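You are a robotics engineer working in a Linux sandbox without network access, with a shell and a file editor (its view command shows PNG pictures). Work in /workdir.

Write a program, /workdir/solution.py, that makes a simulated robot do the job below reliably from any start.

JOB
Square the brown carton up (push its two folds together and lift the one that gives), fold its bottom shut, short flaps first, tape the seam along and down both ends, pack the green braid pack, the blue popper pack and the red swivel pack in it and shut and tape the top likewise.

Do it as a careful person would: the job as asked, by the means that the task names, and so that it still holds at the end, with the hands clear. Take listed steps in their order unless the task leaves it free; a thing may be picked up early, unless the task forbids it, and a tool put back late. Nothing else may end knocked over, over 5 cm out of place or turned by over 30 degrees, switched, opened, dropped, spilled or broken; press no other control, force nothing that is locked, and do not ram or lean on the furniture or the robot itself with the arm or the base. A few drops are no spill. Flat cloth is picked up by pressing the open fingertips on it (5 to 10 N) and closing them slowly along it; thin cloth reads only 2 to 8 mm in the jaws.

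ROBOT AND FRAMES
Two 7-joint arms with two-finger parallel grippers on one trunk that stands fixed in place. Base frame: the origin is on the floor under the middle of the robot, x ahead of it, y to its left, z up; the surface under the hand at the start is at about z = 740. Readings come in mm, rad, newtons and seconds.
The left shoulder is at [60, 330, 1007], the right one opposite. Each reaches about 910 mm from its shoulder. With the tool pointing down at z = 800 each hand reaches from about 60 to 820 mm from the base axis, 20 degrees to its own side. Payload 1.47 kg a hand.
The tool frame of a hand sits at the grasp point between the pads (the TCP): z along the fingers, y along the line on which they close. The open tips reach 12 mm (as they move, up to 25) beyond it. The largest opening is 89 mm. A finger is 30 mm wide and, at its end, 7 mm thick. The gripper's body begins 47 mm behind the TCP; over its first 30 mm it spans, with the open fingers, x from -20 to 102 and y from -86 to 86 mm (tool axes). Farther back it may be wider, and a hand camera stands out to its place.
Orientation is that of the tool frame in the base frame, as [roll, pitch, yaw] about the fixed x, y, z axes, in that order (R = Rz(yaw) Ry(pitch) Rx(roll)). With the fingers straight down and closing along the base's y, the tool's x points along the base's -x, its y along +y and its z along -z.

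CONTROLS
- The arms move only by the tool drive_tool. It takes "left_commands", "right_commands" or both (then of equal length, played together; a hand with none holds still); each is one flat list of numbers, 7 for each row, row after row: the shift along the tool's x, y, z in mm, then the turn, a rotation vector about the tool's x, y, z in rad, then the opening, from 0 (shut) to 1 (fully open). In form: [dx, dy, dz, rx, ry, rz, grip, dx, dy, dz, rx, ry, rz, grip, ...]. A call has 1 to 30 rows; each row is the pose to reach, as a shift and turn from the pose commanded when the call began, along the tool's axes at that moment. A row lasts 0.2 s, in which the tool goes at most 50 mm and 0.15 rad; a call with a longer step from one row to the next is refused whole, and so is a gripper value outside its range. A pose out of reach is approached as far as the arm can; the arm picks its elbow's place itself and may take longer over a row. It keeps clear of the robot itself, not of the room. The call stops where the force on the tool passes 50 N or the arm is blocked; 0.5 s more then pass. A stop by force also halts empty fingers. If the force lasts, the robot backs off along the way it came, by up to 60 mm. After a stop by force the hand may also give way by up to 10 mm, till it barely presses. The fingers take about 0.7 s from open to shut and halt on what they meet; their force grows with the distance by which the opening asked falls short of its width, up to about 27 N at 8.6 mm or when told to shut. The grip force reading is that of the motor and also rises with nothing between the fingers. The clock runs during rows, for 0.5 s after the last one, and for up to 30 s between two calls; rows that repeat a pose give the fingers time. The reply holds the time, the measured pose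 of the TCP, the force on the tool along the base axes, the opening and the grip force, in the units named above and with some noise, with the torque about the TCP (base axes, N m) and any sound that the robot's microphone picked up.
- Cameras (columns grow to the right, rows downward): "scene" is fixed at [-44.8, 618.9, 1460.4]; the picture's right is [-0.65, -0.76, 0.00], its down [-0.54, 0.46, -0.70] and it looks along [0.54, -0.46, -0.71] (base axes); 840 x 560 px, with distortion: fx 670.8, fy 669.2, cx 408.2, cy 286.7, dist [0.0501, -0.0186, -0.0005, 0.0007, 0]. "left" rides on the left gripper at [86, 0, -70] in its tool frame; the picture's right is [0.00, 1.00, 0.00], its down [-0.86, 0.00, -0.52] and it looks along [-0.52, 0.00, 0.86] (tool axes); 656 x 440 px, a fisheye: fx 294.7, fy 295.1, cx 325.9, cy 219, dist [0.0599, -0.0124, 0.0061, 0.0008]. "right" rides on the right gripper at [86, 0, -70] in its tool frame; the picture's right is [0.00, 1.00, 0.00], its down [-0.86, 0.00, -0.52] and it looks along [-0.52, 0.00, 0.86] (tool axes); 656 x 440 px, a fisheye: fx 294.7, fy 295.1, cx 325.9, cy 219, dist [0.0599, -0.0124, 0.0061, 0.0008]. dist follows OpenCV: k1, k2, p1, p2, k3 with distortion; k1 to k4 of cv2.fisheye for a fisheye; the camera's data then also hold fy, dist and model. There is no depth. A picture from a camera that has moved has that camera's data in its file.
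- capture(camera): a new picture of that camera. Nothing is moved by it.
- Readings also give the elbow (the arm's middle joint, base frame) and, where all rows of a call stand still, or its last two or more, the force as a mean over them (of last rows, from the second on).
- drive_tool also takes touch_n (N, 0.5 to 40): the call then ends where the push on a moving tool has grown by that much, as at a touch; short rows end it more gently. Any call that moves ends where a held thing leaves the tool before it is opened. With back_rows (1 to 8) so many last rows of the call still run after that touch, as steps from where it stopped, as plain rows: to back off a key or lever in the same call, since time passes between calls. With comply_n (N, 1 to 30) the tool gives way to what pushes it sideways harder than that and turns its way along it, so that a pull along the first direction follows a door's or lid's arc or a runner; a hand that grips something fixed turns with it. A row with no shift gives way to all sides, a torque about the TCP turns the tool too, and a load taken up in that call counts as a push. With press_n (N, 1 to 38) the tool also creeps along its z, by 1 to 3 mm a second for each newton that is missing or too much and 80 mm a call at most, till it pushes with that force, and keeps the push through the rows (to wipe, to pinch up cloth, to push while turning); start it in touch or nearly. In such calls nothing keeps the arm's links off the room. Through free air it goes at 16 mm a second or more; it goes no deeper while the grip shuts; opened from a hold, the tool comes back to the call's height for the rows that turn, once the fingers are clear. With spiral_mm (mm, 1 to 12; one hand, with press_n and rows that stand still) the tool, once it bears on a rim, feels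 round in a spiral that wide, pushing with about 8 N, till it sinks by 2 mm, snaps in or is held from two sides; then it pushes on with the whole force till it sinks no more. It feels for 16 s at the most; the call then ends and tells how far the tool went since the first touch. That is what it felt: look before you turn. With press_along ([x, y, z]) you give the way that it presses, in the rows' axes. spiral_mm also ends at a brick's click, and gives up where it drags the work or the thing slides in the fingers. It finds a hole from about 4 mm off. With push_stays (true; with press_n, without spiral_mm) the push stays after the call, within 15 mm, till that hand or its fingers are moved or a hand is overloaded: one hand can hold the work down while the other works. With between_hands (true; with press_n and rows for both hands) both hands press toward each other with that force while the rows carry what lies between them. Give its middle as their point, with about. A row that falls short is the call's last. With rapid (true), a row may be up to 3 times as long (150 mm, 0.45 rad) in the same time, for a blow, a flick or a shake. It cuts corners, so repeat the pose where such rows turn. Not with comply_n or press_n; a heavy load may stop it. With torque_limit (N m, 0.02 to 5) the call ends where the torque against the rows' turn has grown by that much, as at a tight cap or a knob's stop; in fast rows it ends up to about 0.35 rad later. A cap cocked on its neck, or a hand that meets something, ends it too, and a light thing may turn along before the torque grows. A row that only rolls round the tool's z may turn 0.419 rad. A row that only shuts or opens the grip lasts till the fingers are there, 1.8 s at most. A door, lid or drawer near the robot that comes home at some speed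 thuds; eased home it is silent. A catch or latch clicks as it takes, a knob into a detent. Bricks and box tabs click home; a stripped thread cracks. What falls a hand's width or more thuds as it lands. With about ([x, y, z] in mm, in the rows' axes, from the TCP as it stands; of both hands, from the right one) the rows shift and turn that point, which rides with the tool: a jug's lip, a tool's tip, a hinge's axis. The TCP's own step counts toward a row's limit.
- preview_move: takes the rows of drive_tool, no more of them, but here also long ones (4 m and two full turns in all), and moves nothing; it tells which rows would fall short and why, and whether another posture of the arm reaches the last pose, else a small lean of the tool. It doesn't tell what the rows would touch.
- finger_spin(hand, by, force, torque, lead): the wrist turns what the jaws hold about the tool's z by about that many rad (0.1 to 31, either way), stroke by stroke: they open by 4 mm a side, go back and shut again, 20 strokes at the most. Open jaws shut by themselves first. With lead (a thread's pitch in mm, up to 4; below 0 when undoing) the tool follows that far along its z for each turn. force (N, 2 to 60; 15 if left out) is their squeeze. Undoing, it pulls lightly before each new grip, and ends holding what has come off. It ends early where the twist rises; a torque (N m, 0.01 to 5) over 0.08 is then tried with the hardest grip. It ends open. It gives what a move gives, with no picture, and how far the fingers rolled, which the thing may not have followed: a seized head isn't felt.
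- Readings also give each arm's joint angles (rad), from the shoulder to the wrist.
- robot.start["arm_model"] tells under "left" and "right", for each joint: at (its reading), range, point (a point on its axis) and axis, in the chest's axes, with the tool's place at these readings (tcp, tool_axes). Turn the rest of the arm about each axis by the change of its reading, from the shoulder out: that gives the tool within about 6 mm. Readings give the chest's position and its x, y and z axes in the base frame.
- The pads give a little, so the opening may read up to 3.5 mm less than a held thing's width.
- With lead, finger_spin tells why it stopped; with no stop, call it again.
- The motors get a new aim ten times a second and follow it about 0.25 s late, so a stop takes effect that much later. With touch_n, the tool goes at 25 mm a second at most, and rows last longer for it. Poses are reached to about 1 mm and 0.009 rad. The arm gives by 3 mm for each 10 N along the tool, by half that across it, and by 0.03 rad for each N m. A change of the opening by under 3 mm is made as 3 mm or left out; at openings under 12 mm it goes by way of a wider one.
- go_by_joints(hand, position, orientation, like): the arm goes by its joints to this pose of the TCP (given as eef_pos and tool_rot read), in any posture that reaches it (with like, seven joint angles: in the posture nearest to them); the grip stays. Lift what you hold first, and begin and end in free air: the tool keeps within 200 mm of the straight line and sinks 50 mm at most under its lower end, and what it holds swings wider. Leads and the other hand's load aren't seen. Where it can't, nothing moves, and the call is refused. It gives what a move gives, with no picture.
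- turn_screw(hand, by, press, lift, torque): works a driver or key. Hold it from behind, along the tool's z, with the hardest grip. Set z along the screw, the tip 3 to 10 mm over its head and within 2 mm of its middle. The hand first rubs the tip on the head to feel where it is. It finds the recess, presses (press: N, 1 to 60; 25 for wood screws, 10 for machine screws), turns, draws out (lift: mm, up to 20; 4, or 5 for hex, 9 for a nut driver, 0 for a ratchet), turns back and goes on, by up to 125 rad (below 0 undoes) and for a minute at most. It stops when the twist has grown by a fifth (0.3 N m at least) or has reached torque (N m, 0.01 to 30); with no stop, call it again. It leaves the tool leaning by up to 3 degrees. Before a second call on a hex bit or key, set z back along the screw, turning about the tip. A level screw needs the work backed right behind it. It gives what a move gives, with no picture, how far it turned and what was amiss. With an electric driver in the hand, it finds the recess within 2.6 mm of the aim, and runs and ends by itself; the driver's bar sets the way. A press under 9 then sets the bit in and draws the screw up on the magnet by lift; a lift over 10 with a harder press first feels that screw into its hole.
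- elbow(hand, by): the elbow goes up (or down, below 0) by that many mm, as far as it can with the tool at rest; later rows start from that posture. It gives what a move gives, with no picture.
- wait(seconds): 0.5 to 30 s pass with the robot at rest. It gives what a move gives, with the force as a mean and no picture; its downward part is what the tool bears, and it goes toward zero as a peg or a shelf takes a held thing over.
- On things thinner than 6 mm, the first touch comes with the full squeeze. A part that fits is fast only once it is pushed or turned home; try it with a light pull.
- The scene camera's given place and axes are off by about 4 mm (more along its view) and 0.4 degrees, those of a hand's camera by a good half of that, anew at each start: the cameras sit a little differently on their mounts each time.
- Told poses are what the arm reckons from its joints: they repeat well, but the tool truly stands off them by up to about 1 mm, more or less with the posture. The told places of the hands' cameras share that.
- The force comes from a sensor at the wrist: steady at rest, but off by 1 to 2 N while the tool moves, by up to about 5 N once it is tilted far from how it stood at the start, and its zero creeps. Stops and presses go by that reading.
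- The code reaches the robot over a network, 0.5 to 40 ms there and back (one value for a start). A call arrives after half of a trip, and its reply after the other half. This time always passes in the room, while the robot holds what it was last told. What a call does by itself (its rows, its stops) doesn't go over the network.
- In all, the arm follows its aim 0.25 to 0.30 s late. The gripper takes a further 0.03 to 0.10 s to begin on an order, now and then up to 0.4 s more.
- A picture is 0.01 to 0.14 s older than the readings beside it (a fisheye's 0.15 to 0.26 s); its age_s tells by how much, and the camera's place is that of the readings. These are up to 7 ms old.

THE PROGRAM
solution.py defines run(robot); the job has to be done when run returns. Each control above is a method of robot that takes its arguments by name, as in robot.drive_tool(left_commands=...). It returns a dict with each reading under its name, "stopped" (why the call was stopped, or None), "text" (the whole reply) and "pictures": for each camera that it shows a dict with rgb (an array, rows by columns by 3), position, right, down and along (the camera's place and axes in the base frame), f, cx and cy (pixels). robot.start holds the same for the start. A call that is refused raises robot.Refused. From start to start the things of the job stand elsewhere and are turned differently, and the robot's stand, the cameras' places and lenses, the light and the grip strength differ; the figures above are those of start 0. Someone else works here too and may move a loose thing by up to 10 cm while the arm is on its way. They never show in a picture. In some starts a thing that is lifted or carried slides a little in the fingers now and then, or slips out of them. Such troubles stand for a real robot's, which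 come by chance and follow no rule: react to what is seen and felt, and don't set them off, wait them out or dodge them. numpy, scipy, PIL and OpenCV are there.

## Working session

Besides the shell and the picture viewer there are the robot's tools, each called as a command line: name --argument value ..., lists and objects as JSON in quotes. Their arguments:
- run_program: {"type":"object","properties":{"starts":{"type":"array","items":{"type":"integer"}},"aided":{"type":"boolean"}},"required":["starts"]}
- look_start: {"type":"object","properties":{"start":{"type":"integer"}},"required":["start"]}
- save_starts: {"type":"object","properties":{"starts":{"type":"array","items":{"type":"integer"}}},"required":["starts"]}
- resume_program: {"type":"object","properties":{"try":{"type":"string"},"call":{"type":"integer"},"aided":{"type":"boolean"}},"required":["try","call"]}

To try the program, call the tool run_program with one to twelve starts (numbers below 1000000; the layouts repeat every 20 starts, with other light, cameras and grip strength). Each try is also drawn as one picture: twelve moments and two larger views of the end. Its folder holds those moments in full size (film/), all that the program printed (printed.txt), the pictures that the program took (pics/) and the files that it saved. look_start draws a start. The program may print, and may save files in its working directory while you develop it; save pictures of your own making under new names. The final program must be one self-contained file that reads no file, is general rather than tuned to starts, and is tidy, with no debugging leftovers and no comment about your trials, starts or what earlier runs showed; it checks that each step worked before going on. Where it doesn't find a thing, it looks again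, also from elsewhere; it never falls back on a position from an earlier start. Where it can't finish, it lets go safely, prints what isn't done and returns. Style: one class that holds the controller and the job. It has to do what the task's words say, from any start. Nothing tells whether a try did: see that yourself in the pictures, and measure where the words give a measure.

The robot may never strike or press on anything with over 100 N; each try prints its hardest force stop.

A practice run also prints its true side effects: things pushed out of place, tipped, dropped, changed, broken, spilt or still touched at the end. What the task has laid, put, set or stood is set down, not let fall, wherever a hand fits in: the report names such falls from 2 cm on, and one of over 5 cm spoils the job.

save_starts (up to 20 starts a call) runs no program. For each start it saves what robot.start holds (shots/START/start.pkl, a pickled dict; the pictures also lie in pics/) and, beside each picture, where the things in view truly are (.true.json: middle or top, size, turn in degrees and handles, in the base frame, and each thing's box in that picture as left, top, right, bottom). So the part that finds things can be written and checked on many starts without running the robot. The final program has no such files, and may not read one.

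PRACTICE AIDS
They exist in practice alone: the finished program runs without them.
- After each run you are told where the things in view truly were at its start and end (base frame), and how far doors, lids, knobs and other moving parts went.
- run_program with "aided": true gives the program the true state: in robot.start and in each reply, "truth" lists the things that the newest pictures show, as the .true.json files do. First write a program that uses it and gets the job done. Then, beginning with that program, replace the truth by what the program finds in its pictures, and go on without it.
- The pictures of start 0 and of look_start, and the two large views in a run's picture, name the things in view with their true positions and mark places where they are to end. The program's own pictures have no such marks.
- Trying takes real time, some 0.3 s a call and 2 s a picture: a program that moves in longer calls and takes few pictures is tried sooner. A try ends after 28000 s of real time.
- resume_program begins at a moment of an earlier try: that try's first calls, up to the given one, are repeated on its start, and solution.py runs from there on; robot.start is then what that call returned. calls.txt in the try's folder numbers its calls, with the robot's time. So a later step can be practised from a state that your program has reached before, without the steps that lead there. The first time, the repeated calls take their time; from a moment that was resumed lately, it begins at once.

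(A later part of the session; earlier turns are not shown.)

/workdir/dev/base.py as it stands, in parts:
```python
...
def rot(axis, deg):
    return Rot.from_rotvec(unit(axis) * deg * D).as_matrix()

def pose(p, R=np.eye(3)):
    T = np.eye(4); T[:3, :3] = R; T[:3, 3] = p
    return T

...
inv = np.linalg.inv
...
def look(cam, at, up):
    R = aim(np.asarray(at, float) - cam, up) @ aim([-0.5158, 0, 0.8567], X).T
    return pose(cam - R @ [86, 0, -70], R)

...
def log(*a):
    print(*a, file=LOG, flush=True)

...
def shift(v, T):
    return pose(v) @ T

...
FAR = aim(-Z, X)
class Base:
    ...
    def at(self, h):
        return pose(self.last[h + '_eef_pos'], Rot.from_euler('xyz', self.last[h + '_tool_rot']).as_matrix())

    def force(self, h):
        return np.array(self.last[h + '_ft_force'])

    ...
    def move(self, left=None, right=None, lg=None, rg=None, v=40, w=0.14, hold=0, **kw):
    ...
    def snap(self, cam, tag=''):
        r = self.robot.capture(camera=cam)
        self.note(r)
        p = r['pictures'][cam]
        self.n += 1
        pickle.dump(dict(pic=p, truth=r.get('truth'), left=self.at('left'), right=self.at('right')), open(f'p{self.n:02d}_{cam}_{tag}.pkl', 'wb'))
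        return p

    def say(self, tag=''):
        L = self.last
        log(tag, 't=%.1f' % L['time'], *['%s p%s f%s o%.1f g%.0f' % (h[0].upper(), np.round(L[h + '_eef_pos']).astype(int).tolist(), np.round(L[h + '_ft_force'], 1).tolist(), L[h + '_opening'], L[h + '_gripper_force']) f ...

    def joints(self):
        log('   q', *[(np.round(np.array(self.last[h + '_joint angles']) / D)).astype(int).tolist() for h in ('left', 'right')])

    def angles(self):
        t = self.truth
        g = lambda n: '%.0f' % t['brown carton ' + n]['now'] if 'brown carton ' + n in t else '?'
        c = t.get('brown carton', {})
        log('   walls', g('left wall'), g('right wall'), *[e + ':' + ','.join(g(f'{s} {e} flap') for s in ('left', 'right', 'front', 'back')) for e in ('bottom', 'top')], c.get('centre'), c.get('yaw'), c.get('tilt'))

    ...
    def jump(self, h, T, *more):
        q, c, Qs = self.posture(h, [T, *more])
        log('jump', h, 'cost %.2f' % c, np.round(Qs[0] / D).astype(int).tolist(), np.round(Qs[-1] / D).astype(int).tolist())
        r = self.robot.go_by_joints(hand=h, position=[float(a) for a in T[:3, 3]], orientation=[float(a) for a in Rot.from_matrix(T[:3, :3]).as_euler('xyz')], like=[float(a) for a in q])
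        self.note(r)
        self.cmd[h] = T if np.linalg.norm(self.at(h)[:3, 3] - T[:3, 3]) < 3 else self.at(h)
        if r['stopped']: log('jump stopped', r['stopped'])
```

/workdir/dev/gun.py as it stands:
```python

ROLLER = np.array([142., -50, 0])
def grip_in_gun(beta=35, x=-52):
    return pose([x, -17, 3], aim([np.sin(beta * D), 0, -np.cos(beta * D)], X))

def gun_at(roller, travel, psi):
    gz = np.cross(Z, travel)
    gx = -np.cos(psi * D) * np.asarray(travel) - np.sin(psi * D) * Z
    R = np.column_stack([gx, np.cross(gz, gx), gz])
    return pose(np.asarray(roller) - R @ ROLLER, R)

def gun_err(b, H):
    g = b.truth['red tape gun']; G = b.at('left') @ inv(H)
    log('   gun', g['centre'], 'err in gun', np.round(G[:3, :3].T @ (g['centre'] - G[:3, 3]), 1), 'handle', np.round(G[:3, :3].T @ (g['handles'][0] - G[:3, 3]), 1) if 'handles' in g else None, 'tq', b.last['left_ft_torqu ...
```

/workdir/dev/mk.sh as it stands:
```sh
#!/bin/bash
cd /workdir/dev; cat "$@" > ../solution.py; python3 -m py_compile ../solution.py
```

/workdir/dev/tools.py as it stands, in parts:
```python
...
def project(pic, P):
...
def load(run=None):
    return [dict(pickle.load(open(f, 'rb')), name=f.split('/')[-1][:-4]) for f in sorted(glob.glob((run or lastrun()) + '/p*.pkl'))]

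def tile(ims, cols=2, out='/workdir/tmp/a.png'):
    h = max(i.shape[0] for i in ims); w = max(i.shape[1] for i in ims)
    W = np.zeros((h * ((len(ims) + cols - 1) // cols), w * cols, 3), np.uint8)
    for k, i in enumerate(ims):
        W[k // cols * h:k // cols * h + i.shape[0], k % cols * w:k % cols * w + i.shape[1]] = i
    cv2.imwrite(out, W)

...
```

resume_program --try "014_start17" --call 100 --aided true

```text
start 17: the program ran to its end; ended at 200 s after 39 calls; force stops 0; side effects: parcel back bottom is still touched; parcel front bottom is still touched; picture: runs/015_start17/film.png
truly, at the start (base frame, mm): brown carton middle [460.0, 193.0, 742.0], turned -82.0 degrees; green braid pack middle [383.0, -242.0, 769.0], turned 54.0 degrees; brown carton inside top [416.0, 188.0, 828.0], turned -82.0 degrees; blue popper pack middle [456.0, -295.0, 770.0], turned 54.0 degrees; red swivel pack middle [529.0, -347.0, 767.0], turned 54.0 degrees; order board middle [456.0, -295.0, 747.0], turned 54.0 degrees; brown carton right bottom flap middle [398.0, -22.0, 745.0], turned to -0.0 degrees (shut 90.0, open 0.0); brown carton left wall middle [455.0, 228.0, 749.0], turned to 2.0 degrees (shut 90.0, open 0.0); brown carton left bottom flap middle [366.0, 216.0, 749.0], turned to 0.0 degrees (shut 90.0, open 0.0); brown carton front bottom flap middle [367.0, 181.0, 742.0], turned to 0.0 degrees (shut 90.0, open 0.0); brown carton right wall middle [487.0, -10.0, 745.0], turned to 2.0 degrees (shut 90.0, open 0.0); brown carton back bottom flap middle [389.0, 13.0, 752.0], turned to 0.0 degrees (shut 90.0, open 0.0); brown carton left top flap middle [544.0, 240.0, 749.0], turned to 0.0 degrees (shut 90.0, open 0.0); brown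 carton back wall middle [482.0, 25.0, 752.0], turned to 178.0 degrees (shut 90.0, open 0.0); brown carton front top flap middle [553.0, 206.0, 742.0], turned to 0.0 degrees (shut 90.0, open 0.0); brown carton back top flap middle [575.0, 38.0, 752.0], turned to 0.0 degrees (shut 90.0, open 0.0)
truly, at the end (base frame, mm): brown carton middle [382.0, 75.0, 876.0], turned -79.0 degrees; green braid pack middle [383.0, -242.0, 769.0], turned 54.0 degrees; brown carton inside top [467.0, 92.0, 921.0], turned -79.0 degrees; blue popper pack middle [456.0, -295.0, 770.0], turned 54.0 degrees; red swivel pack middle [529.0, -347.0, 767.0], turned 54.0 degrees; brown carton right bottom flap middle [485.0, 12.0, 923.0], turned to 89.7 degrees (shut 90.0, open 0.0); brown carton back bottom flap middle [511.0, 95.0, 928.0], turned to 88.3 degrees (shut 90.0, open 0.0); brown carton front bottom flap middle [425.0, 84.0, 928.0], turned to 88.3 degrees (shut 90.0, open 0.0); brown carton right wall middle [492.0, -30.0, 876.0], turned to 88.0 degrees (shut 90.0, open 0.0); brown carton back wall middle [554.0, 103.0, 876.0], turned to 92.0 degrees (shut 90.0, open 0.0); brown carton left bottom flap middle [451.0, 166.0, 923.0], turned to 89.7 degrees (shut 90.0, open 0.0); brown carton right top flap middle [491.0, -30.0, 787.0], turned to -0.0 degrees (shut 90.0, open 0.0); brown carton back top flap middle [552.0, 103.0, 783.0], turned to 2.1 degrees (shut 90.0, open 0.0); brown carton front top flap middle [383.0, 75.0, 783.0], turned to 1.2 degrees (shut 90.0, open 0.0); brown carton left wall middle [444.0, 209.0, 876.0], turned to 88.0 degrees (shut 90.0, open 0.0); brown carton left top flap middle [444.0, 209.0, 787.0], turned to -0.0 degrees (shut 90.0, open 0.0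)
truly, parts that move: brown carton right bottom flap turns from 90 (shut) to 0 (open) degrees: -0 at the start, -0 to 92.8 on the way, 89.7 at the end; brown carton left wall turns from 90 (shut) to 0 (open) degrees: 2 at the start, 2 to 88.6 on the way, 88 at the end; brown carton left bottom flap turns from 90 (shut) to 0 (open) degrees: 0 at the start, 0 to 92.9 on the way, 89.7 at the end; brown carton front bottom flap turns from 90 (shut) to 0 (open) degrees: 0 at the start, -1.1 to 88.3 on the way, 88.3 at the end; brown carton right wall turns from 90 (shut) to 0 (open) degrees: 2 at the start, 2 to 88.6 on the way, 88 at the end; brown carton back bottom flap turns from 90 (shut) to 0 (open) degrees: 0 at the start, 0 to 90.3 on the way, 88.3 at the end; brown carton left top flap turns from 90 (shut) to 0 (open) degrees: 0 at the start, 0 to 0 on the way, -0 at the end; brown carton back wall turns from 90 (shut) to 0 (open) degrees: 178 at the start, 91.4 to 178 on the way, 92 at the end
```

```bash
cd /workdir/dev; ./lg; python3 tools.py 3
```

```text
   walls 88 88 bottom:90,90,1,89 top:-0,-0,1,2 [387.0, 76.0, 876.0] -81.0 90
 t=154.0 L p[496, 192, 952] f[0.5, -0.1, 5.6] o0.0 g21 R p[426, 44, 1059] f[-0.9, 1.3, -0.6] o88.7 g0
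75 t=156.6 L p[491, 193, 969] f[0.6, -0.4, 2.7] o0.0 g20 R p[366, -36, 1099] f[-0.9, 1.4, -0.4] o0.0 g23
   walls 88 88 bottom:88,89,1,73 top:-0,-0,2,0 [381.0, 76.0, 876.0] -79.0 90
60 t=157.9 L p[499, 194, 986] f[0.1, 0.0, 1.7] o0.0 g20 R p[366, -36, 1099] f[-0.9, 1.2, -0.3] o0.0 g23
   walls 88 88 bottom:87,89,1,56 top:-0,-0,2,0 [380.0, 75.0, 876.0] -79.0 90
45 t=159.2 L p[510, 196, 999] f[-0.1, 0.1, 0.7] o0.0 g21 R p[366, -36, 1099] f[-0.8, 1.2, -0.4] o0.0 g23
   walls 88 88 bottom:86,89,1,50 top:-0,-0,2,0 [380.0, 75.0, 876.0] -79.0 90
30 t=160.5 L p[524, 198, 1009] f[0.0, 0.0, 0.7] o0.0 g20 R p[366, -36, 1099] f[-0.9, 1.3, -0.3] o0.0 g22
   walls 88 88 bottom:86,89,1,50 top:-0,-0,2,0 [380.0, 75.0, 876.0] -79.0 90
 t=161.5 L p[527, 128, 1009] f[0.3, 0.8, 0.6] o0.0 g21 R p[367, -36, 1099] f[-0.9, 1.4, -0.4] o0.0 g22
45 t=162.8 L p[514, 126, 999] f[0.2, 0.2, 0.8] o0.0 g21 R p[367, -36, 1098] f[-0.9, 1.3, -0.4] o0.0 g22
   walls 88 88 bottom:86,89,1,50 top:-0,-0,2,0 [380.0, 75.0, 876.0] -79.0 90
60 t=164.1 L p[503, 123, 985] f[0.5, 0.4, 2.1] o0.0 g20 R p[367, -36, 1098] f[-1.0, 1.4, -0.4] o0.0 g23
   walls 88 88 bottom:87,89,1,60 top:-0,-0,2,0 [378.0, 74.0, 876.0] -79.0 90
75 t=165.4 L p[496, 122, 969] f[1.1, -0.7, 3.3] o0.0 g22 R p[367, -36, 1098] f[-0.9, 1.4, -0.4] o0.0 g23
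   walls 88 88 bottom:88,89,1,74 top:-0,-0,2,0 [378.0, 74.0, 876.0] -79.0 90
85 t=166.5 L p[493, 122, 959] f[0.3, 0.3, 4.3] o0.0 g21 R p[367, -36, 1098] f[-1.0, 1.4, -0.3] o0.0 g23
   walls 88 88 bottom:89,90,1,83 top:-0,-0,2,1 [378.0, 75.0, 876.0] -79.0 90
93 t=167.7 L p[493, 122, 951] f[-0.5, 0.0, 7.4] o0.0 g21 R p[366, -36, 1098] f[-1.0, 1.3, -0.3] o0.0 g23
   walls 88 88 bottom:90,90,1,90 top:-0,-0,2,1 [378.0, 75.0, 876.0] -79.0 90
10 t=172.6 L p[494, 122, 951] f[2.4, 0.1, 6.4] o0.0 g21 R p[375, 60, 1018] f[-2.9, 1.4, 0.0] o0.0 g23
   walls 88 88 bottom:90,90,8,90 top:-0,-0,1,2 [379.0, 75.0, 876.0] -79.0 90
25 t=174.1 L p[494, 122, 950] f[2.9, 0.7, 6.3] o0.0 g21 R p[391, 64, 1016] f[-4.4, 0.3, 3.5] o0.0 g23
   walls 88 88 bottom:90,90,16,90 top:-0,-0,-1,6 [385.0, 76.0, 876.0] -79.0 90
45 t=175.8 L p[494, 122, 950] f[2.3, 0.6, 6.5] o0.0 g21 R p[412, 68, 1004] f[-2.8, 1.9, 5.1] o0.0 g23
   walls 88 88 bottom:90,90,36,90 top:-0,-0,-1,6 [385.0, 76.0, 876.0] -79.0 90
60 t=177.4 L p[493, 122, 950] f[0.6, 0.9, 7.2] o0.0 g21 R p[424, 70, 991] f[-1.3, 2.5, 5.0] o0.0 g23
   walls 88 88 bottom:90,90,52,90 top:-0,-0,-1,5 [384.0, 76.0, 876.0] -79.0 90
75 t=178.9 L p[493, 122, 950] f[-0.8, 1.0, 7.7] o0.0 g21 R p[432, 72, 976] f[0.6, 2.8, 5.0] o0.0 g22
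   walls 88 88 bottom:90,90,68,90 top:-0,-0,-0,5 [384.0, 76.0, 876.0] -79.0 90
85 t=180.2 L p[493, 122, 950] f[-1.4, 1.2, 7.7] o0.0 g21 R p[435, 72, 963] f[1.5, 2.9, 4.4] o0.0 g22
   walls 88 88 bottom:90,90,79,90 top:-0,-0,-0,4 [384.0, 76.0, 876.0] -79.0 90
93 t=181.3 L p[492, 122, 950] f[-1.6, 1.1, 8.1] o0.0 g21 R p[436, 72, 954] f[1.9, 3.0, 3.9] o0.0 g23
   walls 88 88 bottom:90,90,87,90 top:-0,-0,-0,4 [383.0, 76.0, 876.0] -79.0 90
up t=184.3 L p[526, 128, 1009] f[0.3, 0.2, 0.8] o0.0 g21 R p[399, 64, 1011] f[0.8, 1.2, -0.8] o0.0 g23
   walls 88 88 bottom:89,89,43,53 top:-0,-0,1,2 [382.0, 75.0, 876.0] -79.0 90
   walls 88 88 bottom:89,89,43,53 top:-0,-0,1,2 [382.0, 75.0, 876.0] -79.0 90
jump right cost 0.00 [31, 4, -2, 100, 31, 68, 98] [31, 9, -1, 114, 37, 53, 88]
40 t=192.8 L p[526, 248, 1109] f[0.2, 0.1, 0.7] o0.0 g20 R p[481, 20, 996] f[0.6, 1.0, 2.4] o58.3 g0
   walls 88 88 bottom:89,89,54,54 top:-0,-0,1,2 [382.0, 75.0, 876.0] -79.0 90
25 t=194.1 L p[526, 248, 1109] f[0.2, 0.1, 0.8] o0.0 g21 R p[482, 20, 982] f[0.6, 1.4, 4.7] o58.3 g1
   walls 88 88 bottom:89,89,64,64 top:-0,-0,1,2 [382.0, 75.0, 876.0] -79.0 90
12 t=195.5 L p[526, 248, 1109] f[0.2, -0.1, 0.7] o0.0 g20 R p[482, 21, 971] f[0.2, 1.5, 6.2] o58.7 g1
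   walls 88 88 bottom:89,89,74,74 top:-0,-0,1,2 [382.0, 75.0, 876.0] -79.0 90
5 t=197.1 L p[526, 248, 1109] f[0.3, 0.1, 0.7] o0.0 g20 R p[482, 20, 963] f[0.9, 0.3, 6.2] o58.0 g2
   walls 88 88 bottom:90,90,81,82 top:-0,-0,1,2 [382.0, 75.0, 876.0] -79.0 90
2 t=198.0 L p[526, 248, 1109] f[0.2, 0.1, 0.8] o0.0 g21 R p[483, 20, 961] f[0.3, 0.2, 7.8] o58.0 g2
   walls 88 88 bottom:90,90,83,84 top:-0,-0,1,2 [382.0, 75.0, 876.0] -79.0 90
-1 t=198.9 L p[526, 248, 1109] f[0.3, 0.0, 0.7] o0.0 g20 R p[483, 20, 959] f[0.1, -0.1, 8.3] o58.3 g2
   walls 88 88 bottom:90,90,86,86 top:-0,-0,1,2 [382.0, 75.0, 876.0] -79.0 90
  OFF right 6.3
-4 t=199.8 L p[526, 248, 1109] f[0.1, 0.2, 0.8] o0.0 g21 R p[483, 20, 956] f[0.3, -0.2, 8.4] o58.3 g1
   walls 88 88 bottom:90,90,88,88 top:-0,-0,1,2 [382.0, 75.0, 876.0] -79.0 90
```

```bash
cd /workdir; tail -3 runs/015_start17/calls.txt; cd dev; cat > e9.py <<'EOF'

def run(robot):
    b = Base(robot)
    t = b.truth
    b.move(right=shift([0, 0, -3], b.cmd['right']), hold=1); b.say(); b.angles()
    C = pose([468, 89, 928.5], rot(Z, 10.5))
    G = pose([460, 447, 769], rot(Z, 11)); H = grip_in_gun()
    b.move(left=shift([-100, 150, 0], b.cmd['left'])); b.snap('left')
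    g = t['red tape gun']; log(g)
    G = pose(g['centre'], rot(Z, g['yaw']))
    U = lambda y, z, psi: C @ gun_at([0, y, z + 12], Y, psi) @ H
    b.jump('left', shift([0, 0, 150], G @ H), G @ H, shift([0, 0, 300], G @ H), U(100, 60, 60), U(30, 0, 60), U(130, 0, 60))
    b.move(left=shift([0, 0, 40], G @ H), lg=.55)
    b.move(left=G @ H, v=10)
    b.move(lg=0, hold=3)
    b.move(left=shift([0, 0, 300], G @ H), v=20, hold=3)
    b.move(left=U(200, 60, 60), w=.1); b.move(left=U(30, 20, 60), hold=3); b.say('upright'); b.joints()
    b.snap('scene')
    b.move(left=U(30, -10, 60), touch_n=8, v=3); b.say('touch'); b.angles()
    G1 = b.cmd['left']; tr = C[:3, 1]
    for d in (0, 20, 40, 60, 80):
        b.move(left=shift(tr * d - Z * 4, G1), v=5, hold=0); b.say(d); b.angles()
    b.snap('scene'); b.snap('left')
    for d, z in ((80, 15), (90, 40), (120, 80), (200, 120)):
        b.move(left=shift(tr * d + Z * z, G1), v=6, hold=2); b.say('up'); b.angles()
        b.snap('scene')
    b.snap('left')
EOF
./mk.sh base.py gun.py e9.py
```

```text
137 199.9 s capture
138 199.9 s capture
139 199.9 s capture
```

resume_program --try "015_start17" --call 139 --aided true

```text
start 17: the program crashed; ended at 202 s after 3 calls; force stops 0; side effects: parcel back bottom is still touched; parcel front bottom is still touched; picture: runs/016_start17/film.png
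truly, at the start (base frame, mm): brown carton middle [460.0, 193.0, 742.0], turned -82.0 degrees; green braid pack middle [383.0, -242.0, 769.0], turned 54.0 degrees; brown carton inside top [416.0, 188.0, 828.0], turned -82.0 degrees; blue popper pack middle [456.0, -295.0, 770.0], turned 54.0 degrees; red swivel pack middle [529.0, -347.0, 767.0], turned 54.0 degrees; order board middle [456.0, -295.0, 747.0], turned 54.0 degrees; brown carton right bottom flap middle [398.0, -22.0, 745.0], turned to -0.0 degrees (shut 90.0, open 0.0); brown carton left wall middle [455.0, 228.0, 749.0], turned to 2.0 degrees (shut 90.0, open 0.0); brown carton left bottom flap middle [366.0, 216.0, 749.0], turned to 0.0 degrees (shut 90.0, open 0.0); brown carton front bottom flap middle [367.0, 181.0, 742.0], turned to 0.0 degrees (shut 90.0, open 0.0); brown carton right wall middle [487.0, -10.0, 745.0], turned to 2.0 degrees (shut 90.0, open 0.0); brown carton back bottom flap middle [389.0, 13.0, 752.0], turned to 0.0 degrees (shut 90.0, open 0.0); brown carton left top flap middle [544.0, 240.0, 749.0], turned to 0.0 degrees (shut 90.0, open 0.0); brown carton back wall middle [482.0, 25.0, 752.0], turned to 178.0 degrees (shut 90.0, open 0.0); brown carton front top flap middle [553.0, 206.0, 742.0], turned to 0.0 degrees (shut 90.0, open 0.0); brown carton back top flap middle [575.0, 38.0, 752.0], turned to 0.0 degrees (shut 90.0, open 0.0)
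truly, at the end (base frame, mm): brown carton middle [382.0, 75.0, 876.0], turned -79.0 degrees; green braid pack middle [383.0, -242.0, 769.0], turned 54.0 degrees; brown carton inside top [467.0, 92.0, 921.0], turned -79.0 degrees; blue popper pack middle [456.0, -295.0, 770.0], turned 54.0 degrees; red swivel pack middle [529.0, -347.0, 767.0], turned 54.0 degrees; brown carton right bottom flap middle [485.0, 12.0, 923.0], turned to 89.7 degrees (shut 90.0, open 0.0); brown carton back bottom flap middle [511.0, 95.0, 927.0], turned to 90.0 degrees (shut 90.0, open 0.0); brown carton front bottom flap middle [425.0, 84.0, 927.0], turned to 90.0 degrees (shut 90.0, open 0.0); brown carton right wall middle [492.0, -30.0, 876.0], turned to 88.0 degrees (shut 90.0, open 0.0); brown carton back wall middle [554.0, 103.0, 876.0], turned to 92.0 degrees (shut 90.0, open 0.0); brown carton left bottom flap middle [451.0, 166.0, 923.0], turned to 89.7 degrees (shut 90.0, open 0.0); brown carton right top flap middle [491.0, -30.0, 787.0], turned to -0.0 degrees (shut 90.0, open 0.0); brown carton back top flap middle [552.0, 103.0, 783.0], turned to 2.1 degrees (shut 90.0, open 0.0); brown carton front top flap middle [383.0, 75.0, 783.0], turned to 1.2 degrees (shut 90.0, open 0.0); brown carton left wall middle [444.0, 209.0, 876.0], turned to 88.0 degrees (shut 90.0, open 0.0); brown carton left top flap middle [444.0, 209.0, 787.0], turned to -0.0 degrees (shut 90.0, open 0.0)
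truly, parts that move: brown carton right bottom flap turns from 90 (shut) to 0 (open) degrees: -0 at the start, -0 to 90 on the way, 89.7 at the end; brown carton left wall turns from 90 (shut) to 0 (open) degrees: 2 at the start, 2 to 88.3 on the way, 88 at the end; brown carton left bottom flap turns from 90 (shut) to 0 (open) degrees: 0 at the start, 0 to 90 on the way, 89.7 at the end; brown carton front bottom flap turns from 90 (shut) to 0 (open) degrees: 0 at the start, 0 to 90 on the way, 90 at the end; brown carton right wall turns from 90 (shut) to 0 (open) degrees: 2 at the start, 2 to 88.3 on the way, 88 at the end; brown carton back bottom flap turns from 90 (shut) to 0 (open) degrees: 0 at the start, 0 to 90.3 on the way, 90 at the end; brown carton left top flap turns from 90 (shut) to 0 (open) degrees: 0 at the start, 0 to 0 on the way, -0 at the end; brown carton back wall turns from 90 (shut) to 0 (open) degrees: 178 at the start, 91.7 to 178 on the way, 92 at the end
Traceback (most recent call last):
  File "solution.py", line 227, in run
    g = t['red tape gun']; log(g)
        ~^^^^^^^^^^^^^^^^
KeyError: 'red tape gun'
```

```bash
cd /workdir/dev; ./lg; cat > crop.py <<'EOF'
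import sys
from tools import *
ps = load()
P = np.array([float(a) for a in sys.argv[1].split(',')]); half = int(sys.argv[2]); cols = int(sys.argv[3])
ims = []
for k in [int(a) for a in sys.argv[4:]]:
    p = ps[k - 1]['pic']; u, v = project(p, P)
    s = 1400 // cols if cols > 2 else 640
    M = np.array([[s / 2 / half, 0, s / 2 - u * s / 2 / half], [0, s / 2 / half, s / 2 - v * s / 2 / half]])
    im = cv2.warpAffine(p['rgb'][..., ::-1].copy(), M, (s, s), flags=cv2.INTER_CUBIC)
    cv2.putText(im, ps[k - 1]['name'], (4, 16), 0, .55, (0, 255, 255), 2); ims.append(im)
tile(ims, cols)
EOF
python3 crop.py 468,150,950 110 3 2 3 5 6 7 8
```

```text
 t=200.8 L p[526, 248, 1109] f[0.1, 0.0, 0.9] o0.0 g20 R p[483, 20, 954] f[0.7, 0.3, 9.6] o58.3 g2
   walls 88 88 bottom:90,90,90,90 top:-0,-0,1,2 [382.0, 75.0, 876.0] -79.0 90
Traceback (most recent call last):
  File "solution.py", line 227, in run
    g = t['red tape gun']; log(g)
        ~^^^^^^^^^^^^^^^^
KeyError: 'red tape gun'Traceback (most recent call last):
  File "/workdir/dev/crop.py", line 7, in <module>
    p = ps[k - 1]['pic']; u, v = project(p, P)
        ~~^^^^^^^
IndexError: list index out of range
```

View /workdir/tmp/a.png

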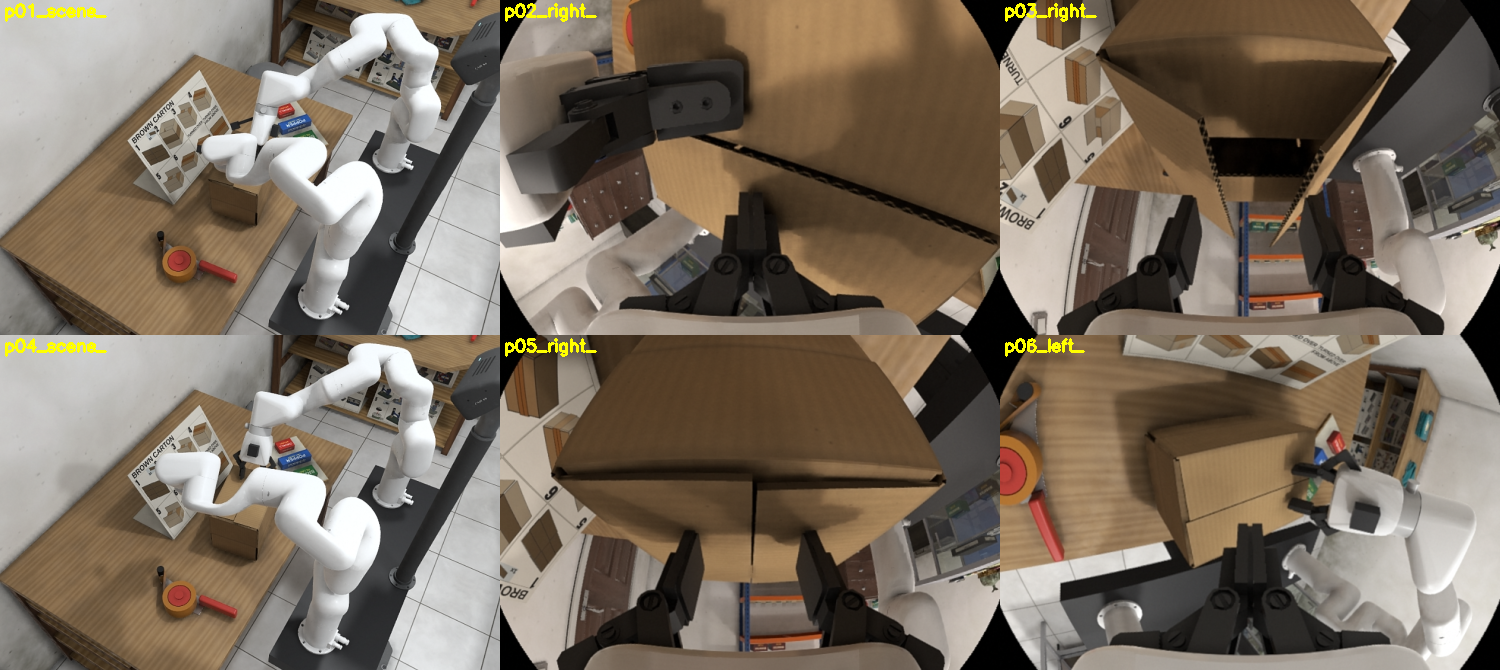

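```bash
cd /workdir/dev; python3 - <<'EOF'
s=open('e9.py').read()
s=s.replace("b.move(left=shift([-100, 150, 0], b.cmd['left'])); b.snap('left')","b.move(left=pose([450, 430, 1050], FAR)); b.snap('left')")
open('e9.py','w').write(s)
EOF
./mk.sh base.py gun.py e9.py
```

```text
(no output)
```

resume_program --try "015_start17" --call 139 --aided true

```text
start 17: the program crashed; ended at 203 s after 3 calls; force stops 0; side effects: parcel back bottom is still touched; parcel front bottom is still touched; picture: runs/017_start17/film.png
truly, at the start (base frame, mm): brown carton middle [460.0, 193.0, 742.0], turned -82.0 degrees; green braid pack middle [383.0, -242.0, 769.0], turned 54.0 degrees; brown carton inside top [416.0, 188.0, 828.0], turned -82.0 degrees; blue popper pack middle [456.0, -295.0, 770.0], turned 54.0 degrees; red swivel pack middle [529.0, -347.0, 767.0], turned 54.0 degrees; order board middle [456.0, -295.0, 747.0], turned 54.0 degrees; brown carton right bottom flap middle [398.0, -22.0, 745.0], turned to -0.0 degrees (shut 90.0, open 0.0); brown carton left wall middle [455.0, 228.0, 749.0], turned to 2.0 degrees (shut 90.0, open 0.0); brown carton left bottom flap middle [366.0, 216.0, 749.0], turned to 0.0 degrees (shut 90.0, open 0.0); brown carton front bottom flap middle [367.0, 181.0, 742.0], turned to 0.0 degrees (shut 90.0, open 0.0); brown carton right wall middle [487.0, -10.0, 745.0], turned to 2.0 degrees (shut 90.0, open 0.0); brown carton back bottom flap middle [389.0, 13.0, 752.0], turned to 0.0 degrees (shut 90.0, open 0.0); brown carton left top flap middle [544.0, 240.0, 749.0], turned to 0.0 degrees (shut 90.0, open 0.0); brown carton back wall middle [482.0, 25.0, 752.0], turned to 178.0 degrees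 (shut 90.0, open 0.0); brown carton front top flap middle [553.0, 206.0, 742.0], turned to 0.0 degrees (shut 90.0, open 0.0); brown carton back top flap middle [575.0, 38.0, 752.0], turned to 0.0 degrees (shut 90.0, open 0.0)
truly, at the end (base frame, mm): brown carton middle [382.0, 75.0, 876.0], turned -79.0 degrees; green braid pack middle [383.0, -242.0, 769.0], turned 54.0 degrees; brown carton inside top [467.0, 92.0, 921.0], turned -79.0 degrees; blue popper pack middle [456.0, -295.0, 770.0], turned 54.0 degrees; red swivel pack middle [529.0, -347.0, 767.0], turned 54.0 degrees; brown carton right bottom flap middle [485.0, 12.0, 923.0], turned to 89.7 degrees (shut 90.0, open 0.0); brown carton back bottom flap middle [511.0, 95.0, 927.0], turned to 90.0 degrees (shut 90.0, open 0.0); brown carton front bottom flap middle [424.0, 84.0, 927.0], turned to 90.0 degrees (shut 90.0, open 0.0); brown carton right wall middle [492.0, -30.0, 876.0], turned to 88.0 degrees (shut 90.0, open 0.0); brown carton back wall middle [554.0, 103.0, 876.0], turned to 92.0 degrees (shut 90.0, open 0.0); brown carton left bottom flap middle [451.0, 166.0, 923.0], turned to 89.7 degrees (shut 90.0, open 0.0); brown carton right top flap middle [491.0, -30.0, 787.0], turned to -0.0 degrees (shut 90.0, open 0.0); brown carton back top flap middle [552.0, 103.0, 783.0], turned to 2.1 degrees (shut 90.0, open 0.0); brown carton front top flap middle [383.0, 75.0, 783.0], turned to 1.3 degrees (shut 90.0, open 0.0); brown carton left wall middle [444.0, 209.0, 876.0], turned to 88.0 degrees (shut 90.0, open 0.0); brown carton left top flap middle [444.0, 209.0, 787.0], turned to -0.0 degrees (shut 90.0, open 0.0)
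truly, parts that move: brown carton right bottom flap turns from 90 (shut) to 0 (open) degrees: -0 at the start, -0 to 89.7 on the way, 89.7 at the end; brown carton left wall turns from 90 (shut) to 0 (open) degrees: 2 at the start, 2 to 88 on the way, 88 at the end; brown carton left bottom flap turns from 90 (shut) to 0 (open) degrees: 0 at the start, 0 to 89.7 on the way, 89.7 at the end; brown carton front bottom flap turns from 90 (shut) to 0 (open) degrees: 0 at the start, 0 to 90 on the way, 90 at the end; brown carton right wall turns from 90 (shut) to 0 (open) degrees: 2 at the start, 2 to 88 on the way, 88 at the end; brown carton back bottom flap turns from 90 (shut) to 0 (open) degrees: 0 at the start, 0 to 90 on the way, 90 at the end; brown carton left top flap turns from 90 (shut) to 0 (open) degrees: 0 at the start, 0 to 0 on the way, -0 at the end; brown carton back wall turns from 90 (shut) to 0 (open) degrees: 178 at the start, 92 to 178 on the way, 92 at the end
Traceback (most recent call last):
  File "solution.py", line 227, in run
    g = t['red tape gun']; log(g)
        ~^^^^^^^^^^^^^^^^
KeyError: 'red tape gun'
```

```bash
cd /workdir/dev; ./lg; python3 crop.py 468,150,950 110 3 2 3 5 6 7 8
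```

```text
 t=200.8 L p[526, 248, 1109] f[0.2, 0.3, 0.7] o0.0 g21 R p[483, 20, 954] f[0.8, 0.4, 9.6] o58.3 g2
   walls 88 88 bottom:90,90,90,90 top:-0,-0,1,2 [382.0, 75.0, 876.0] -79.0 90
Traceback (most recent call last):
  File "solution.py", line 227, in run
    g = t['red tape gun']; log(g)
        ~^^^^^^^^^^^^^^^^
KeyError: 'red tape gun'Traceback (most recent call last):
  File "/workdir/dev/crop.py", line 7, in <module>
    p = ps[k - 1]['pic']; u, v = project(p, P)
        ~~^^^^^^^
IndexError: list index out of range
```

View /workdir/tmp/a.png

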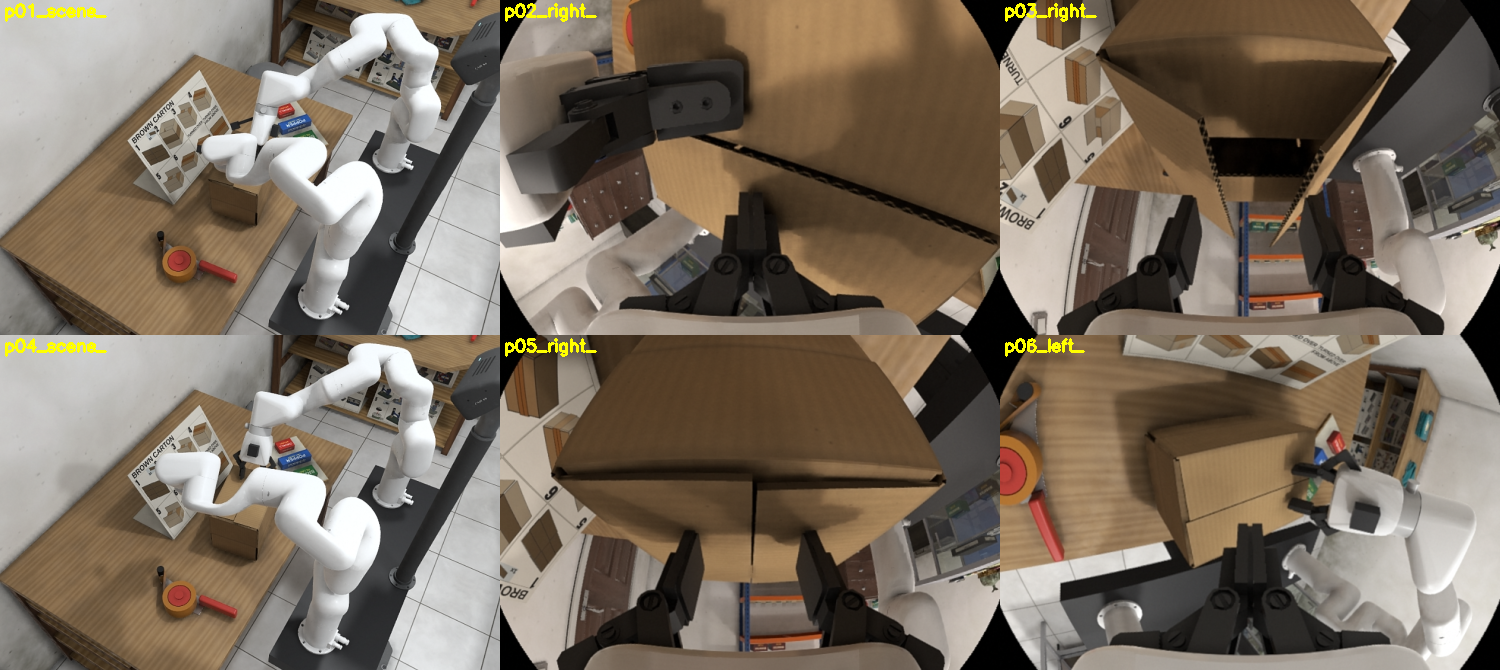

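```bash
cd /workdir/dev; grep -h -o '"name": "red tape gun"[^}]*' ../shots/17/pics/*.true.json ../runs/012_start17/pics/*.json | head -2; python3 - <<'EOF'
from tools import *
for p in load('/workdir/runs/012_start17')[:1]:
    print([t for t in p['truth'] if 'gun' in t['name']])
for p in load()[:1]:
    print([t['name'] for t in p['truth']], p['left'][:3,3])
s=open('e9.py').read()
s=s.replace("""    b.move(left=pose([450, 430, 1050], FAR)); b.snap('left')
    g = t['red tape gun']; log(g)
    G = pose(g['centre'], rot(Z, g['yaw']))
""","""    b.move(left=pose([450, 430, 1050], FAR)); b.snap('left')
""").replace("rot(Z, 11)); H","rot(Z, 7)); H")
open('e9.py','w').write(s)
EOF
./mk.sh base.py gun.py e9.py
```

```text
[{'name': 'red tape gun', 'centre': [460.0, 447.0, 769.0], 'size': [307.0, 125.0, 58.0], 'yaw': 7.0, 'tilt': 0, 'foot_top_z': [740.0, 798.0], 'handles': [[369.0, 419.0, 769.0]]}]
['brown carton', 'green braid pack', 'brown carton inside', 'blue popper pack', 'red swivel pack', 'brown carton right bottom flap', 'brown carton back bottom flap', 'brown carton front bottom flap', 'brown carton right wall', 'brown carton back wall', 'brown carton left bottom flap', 'brown carton right top flap', 'brown carton back top flap', 'brown carton front top flap', 'brown carton left wall', 'brown carton left top flap'] [ 449.5  429.9 1050.6]
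```

resume_program --try "015_start17" --call 139 --aided true

```text
start 17: the program ran to its end; ended at 241 s after 28 calls; force stops 0; side effects: parcel back bottom is still touched; parcel front bottom is still touched; tape gun is still touched; picture: runs/018_start17/film.png
truly, at the start (base frame, mm): brown carton middle [460.0, 193.0, 742.0], turned -82.0 degrees; green braid pack middle [383.0, -242.0, 769.0], turned 54.0 degrees; brown carton inside top [416.0, 188.0, 828.0], turned -82.0 degrees; blue popper pack middle [456.0, -295.0, 770.0], turned 54.0 degrees; red swivel pack middle [529.0, -347.0, 767.0], turned 54.0 degrees; order board middle [456.0, -295.0, 747.0], turned 54.0 degrees; brown carton right bottom flap middle [398.0, -22.0, 745.0], turned to -0.0 degrees (shut 90.0, open 0.0); brown carton left wall middle [455.0, 228.0, 749.0], turned to 2.0 degrees (shut 90.0, open 0.0); brown carton left bottom flap middle [366.0, 216.0, 749.0], turned to 0.0 degrees (shut 90.0, open 0.0); brown carton front bottom flap middle [367.0, 181.0, 742.0], turned to 0.0 degrees (shut 90.0, open 0.0); brown carton right wall middle [487.0, -10.0, 745.0], turned to 2.0 degrees (shut 90.0, open 0.0); brown carton back bottom flap middle [389.0, 13.0, 752.0], turned to 0.0 degrees (shut 90.0, open 0.0); brown carton left top flap middle [544.0, 240.0, 749.0], turned to 0.0 degrees (shut 90.0, open 0.0); brown carton back wall middle [482.0, 25.0, 752.0], turned to 178.0 degrees (shut 90.0, open 0.0); brown carton front top flap middle [553.0, 206.0, 742.0], turned to 0.0 degrees (shut 90.0, open 0.0); brown carton back top flap middle [575.0, 38.0, 752.0], turned to 0.0 degrees (shut 90.0, open 0.0)
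truly, at the end (base frame, mm): brown carton middle [382.0, 75.0, 876.0], turned -79.0 degrees; green braid pack middle [383.0, -242.0, 769.0], turned 54.0 degrees; brown carton inside top [467.0, 92.0, 921.0], turned -79.0 degrees; blue popper pack middle [456.0, -295.0, 770.0], turned 54.0 degrees; red swivel pack middle [529.0, -347.0, 767.0], turned 54.0 degrees; brown carton right bottom flap middle [484.0, 12.0, 923.0], turned to 90.0 degrees (shut 90.0, open 0.0); red tape gun middle [423.0, 341.0, 1209.0], turned -77.0 degrees; brown carton back bottom flap middle [511.0, 95.0, 927.0], turned to 90.1 degrees (shut 90.0, open 0.0); brown carton front bottom flap middle [424.0, 84.0, 927.0], turned to 90.3 degrees (shut 90.0, open 0.0); brown carton right wall middle [491.0, -30.0, 876.0], turned to 88.0 degrees (shut 90.0, open 0.0); brown carton back wall middle [553.0, 103.0, 876.0], turned to 92.0 degrees (shut 90.0, open 0.0); brown carton left bottom flap middle [451.0, 166.0, 923.0], turned to 90.0 degrees (shut 90.0, open 0.0); brown carton right top flap middle [491.0, -30.0, 787.0], turned to -0.0 degrees (shut 90.0, open 0.0); brown carton left wall middle [444.0, 209.0, 876.0], turned to 88.0 degrees (shut 90.0, open 0.0); brown carton left top flap middle [444.0, 209.0, 787.0], turned to -0.0 degrees (shut 90.0, open 0.0); carton leaflet middle [757.0, 60.0, 873.0], turned -90.0 degrees
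truly, parts that move: brown carton right bottom flap turns from 90 (shut) to 0 (open) degrees: -0 at the start, -0 to 90 on the way, 90 at the end; brown carton left wall turns from 90 (shut) to 0 (open) degrees: 2 at the start, 2 to 88 on the way, 88 at the end; brown carton left bottom flap turns from 90 (shut) to 0 (open) degrees: 0 at the start, 0 to 90 on the way, 90 at the end; brown carton front bottom flap turns from 90 (shut) to 0 (open) degrees: 0 at the start, 0 to 90.3 on the way, 90.3 at the end; brown carton right wall turns from 90 (shut) to 0 (open) degrees: 2 at the start, 2 to 88 on the way, 88 at the end; brown carton back bottom flap turns from 90 (shut) to 0 (open) degrees: 0 at the start, 0 to 90.1 on the way, 90.1 at the end; brown carton left top flap turns from 90 (shut) to 0 (open) degrees: 0 at the start, 0 to 0 on the way, -0 at the end; brown carton back wall turns from 90 (shut) to 0 (open) degrees: 178 at the start, 92 to 178 on the way, 92 at the end
```

```bash
cd /workdir/dev; ./lg; python3 crop.py 468,150,950 110 3 2 3 5 6 7 8
```

```text
 t=200.8 L p[526, 248, 1109] f[0.1, 0.0, 0.9] o0.0 g21 R p[483, 20, 954] f[0.7, 0.3, 9.6] o58.3 g2
   walls 88 88 bottom:90,90,90,90 top:-0,-0,1,2 [382.0, 75.0, 876.0] -79.0 90
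jump left cost 1.95 [33, -62, -61, 165, -79, 41, 41] [57, -79, -36, 159, -77, 50, -95]
upright t=221.7 L p[447, 185, 1144] f[-0.1, 0.3, -3.5] o22.0 g28 R p[483, 20, 954] f[0.5, 0.4, 10.1] o58.3 g2
   q [72, -60, -31, 150, -81, 53, -76] [32, 9, -1, 114, 37, 52, 88]
  > heard: rip | stopped in row 10 (left hand): touch
touch t=224.3 L p[447, 185, 1124] f[-0.1, 0.8, -0.1] o22.0 g28 R p[483, 20, 955] f[0.7, 0.8, 2.4] o57.2 g0
   walls 88 88 bottom:90,90,90,90 top:-0,-0,1,2 [382.0, 75.0, 876.0] -79.0 90
0 t=225.0 L p[447, 185, 1124] f[-0.4, 0.5, 5.0] o22.0 g28 R p[483, 20, 955] f[1.1, 0.8, 2.3] o57.6 g0
   walls 88 88 bottom:90,90,90,90 top:-0,-0,1,2 [382.0, 75.0, 876.0] -79.0 90
  > heard: rip
20 t=226.3 L p[444, 205, 1123] f[0.2, -0.6, 4.1] o22.0 g28 R p[483, 20, 955] f[1.1, 0.8, 2.3] o57.6 g0
   walls 88 88 bottom:90,90,90,90 top:-0,-0,1,2 [382.0, 75.0, 876.0] -79.0 90
  > heard: rip
40 t=227.7 L p[440, 225, 1123] f[-0.2, -0.4, 3.4] o22.0 g28 R p[483, 20, 955] f[0.8, 0.8, 2.4] o57.2 g0
   walls 88 88 bottom:90,90,90,90 top:-0,-0,2,2 [382.0, 75.0, 876.0] -79.0 90
  > heard: rip
60 t=229.0 L p[436, 244, 1123] f[0.2, -0.6, 3.6] o22.0 g28 R p[483, 20, 955] f[0.8, 0.9, 2.6] o57.2 g0
   walls 88 88 bottom:90,90,90,90 top:-0,-0,2,2 [382.0, 75.0, 876.0] -79.0 90
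  > heard: rip
80 t=230.3 L p[432, 264, 1123] f[-0.2, -0.3, 4.1] o22.0 g28 R p[483, 20, 955] f[0.8, 0.7, 2.7] o57.6 g0
   walls 88 88 bottom:90,90,90,90 top:-0,-0,2,2 [382.0, 75.0, 876.0] -79.0 90
up t=232.1 L p[433, 263, 1139] f[-0.1, 0.2, -3.7] o22.0 g28 R p[483, 20, 955] f[0.8, 0.8, 2.7] o57.6 g0
   walls 88 88 bottom:90,90,90,90 top:-0,-0,2,2 [382.0, 75.0, 876.0] -79.0 90
up t=234.0 L p[431, 273, 1164] f[-0.1, -0.1, -3.9] o22.0 g28 R p[483, 20, 955] f[0.8, 0.8, 2.6] o57.6 g0
   walls 88 88 bottom:90,90,90,90 top:-0,-0,2,2 [382.0, 75.0, 876.0] -79.0 90
  > heard: snap
up t=236.7 L p[426, 302, 1205] f[-0.1, 0.1, -3.6] o22.0 g28 R p[483, 20, 955] f[0.8, 0.8, 2.7] o57.6 g0
   walls 88 88 bottom:90,90,90,90 top:-0,-0,2,2 [382.0, 75.0, 876.0] -79.0 90
up t=240.7 L p[411, 381, 1246] f[-0.2, 0.1, -3.7] o22.0 g28 R p[483, 20, 955] f[0.7, 0.8, 2.7] o57.6 g0
   walls 88 88 bottom:90,90,90,90 top:-0,-0,2,2 [382.0, 75.0, 876.0] -79.0 90
```

View /workdir/tmp/a.png

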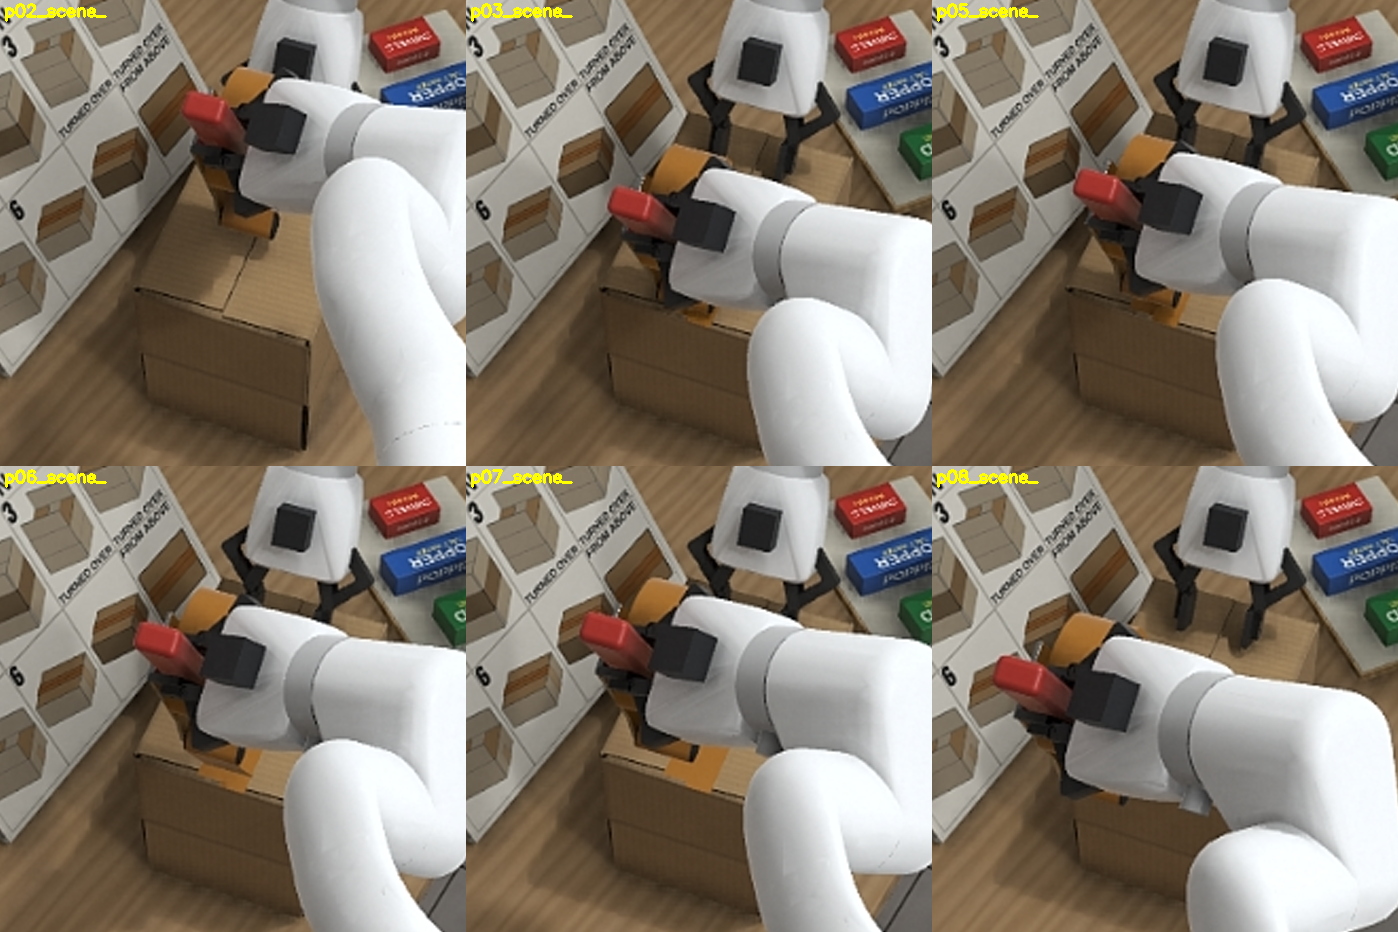

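```bash
cd /workdir; tail -2 runs/018_start17/calls.txt; cd dev; cat > e10.py <<'EOF'

def run(robot):
    b = Base(robot)
    t = b.truth
    b.move(right=shift([0, 0, -6], b.cmd['right']), hold=1); b.say(); b.angles()
    C = pose([468, 89, 928.5], rot(Z, 10.5)); H = grip_in_gun()
    U = lambda y, z, psi, x=0: C @ gun_at([x, y, z], Y, psi) @ H
    f = lambda tag: log(tag, np.round(C[:3, :3].T @ (b.force('left') - f0), 1), np.round((inv(C) @ b.at('left') @ inv(H) @ [*ROLLER, 1])[:3], 1))
    f0 = 0
    b.move(left=U(170, 30, 35), w=.1); b.move(left=U(150, -12, 35), hold=3); f0 = b.force('left'); b.joints()
    for y in (140, 137, 135, 134, 133, 132, 131, 130, 128, 126):
        b.move(left=U(y, -12, 35), v=3, hold=1); f(y)
    for z in (-22, -32, -42, -52, -62, -72, -82):
        b.move(left=U(127, z, 35), v=3, hold=0); f(z)
    b.angles()
    for psi in (45, 52):
        b.move(left=U(131, -82, psi), w=.05); f(psi)
    for y in (150, 170, 190, 210):
        b.move(left=U(y, -82, 50), v=5); f(y)
    b.move(left=U(210, 50, 45)); b.move(left=U(15, 25, 45), hold=2); f0 = b.force('left')
    for z in (16, 14, 13, 12, 11, 10, 8, 6):
        b.move(left=U(15, z, 45), v=3, hold=1); f(z)
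    for y in (5, -5, -15, -25):
        b.move(left=U(y, 6, 45), v=3); f(y)
    b.move(left=U(0, 100, 45), v=10); b.move(left=U(300, 150, 45)); f('away')
    b.snap('scene')
    b.move(right=shift([0, -20, 60], b.cmd['right']), v=10); b.angles()
    b.move(right=C @ look(np.array([0, -20, 220.]), [0, 0, 0], -Y)); b.snap('right'); b.snap('scene'); b.angles()
EOF
./mk.sh base.py gun.py e10.py
```

```text
166 240.7 s capture
167 240.7 s capture
```

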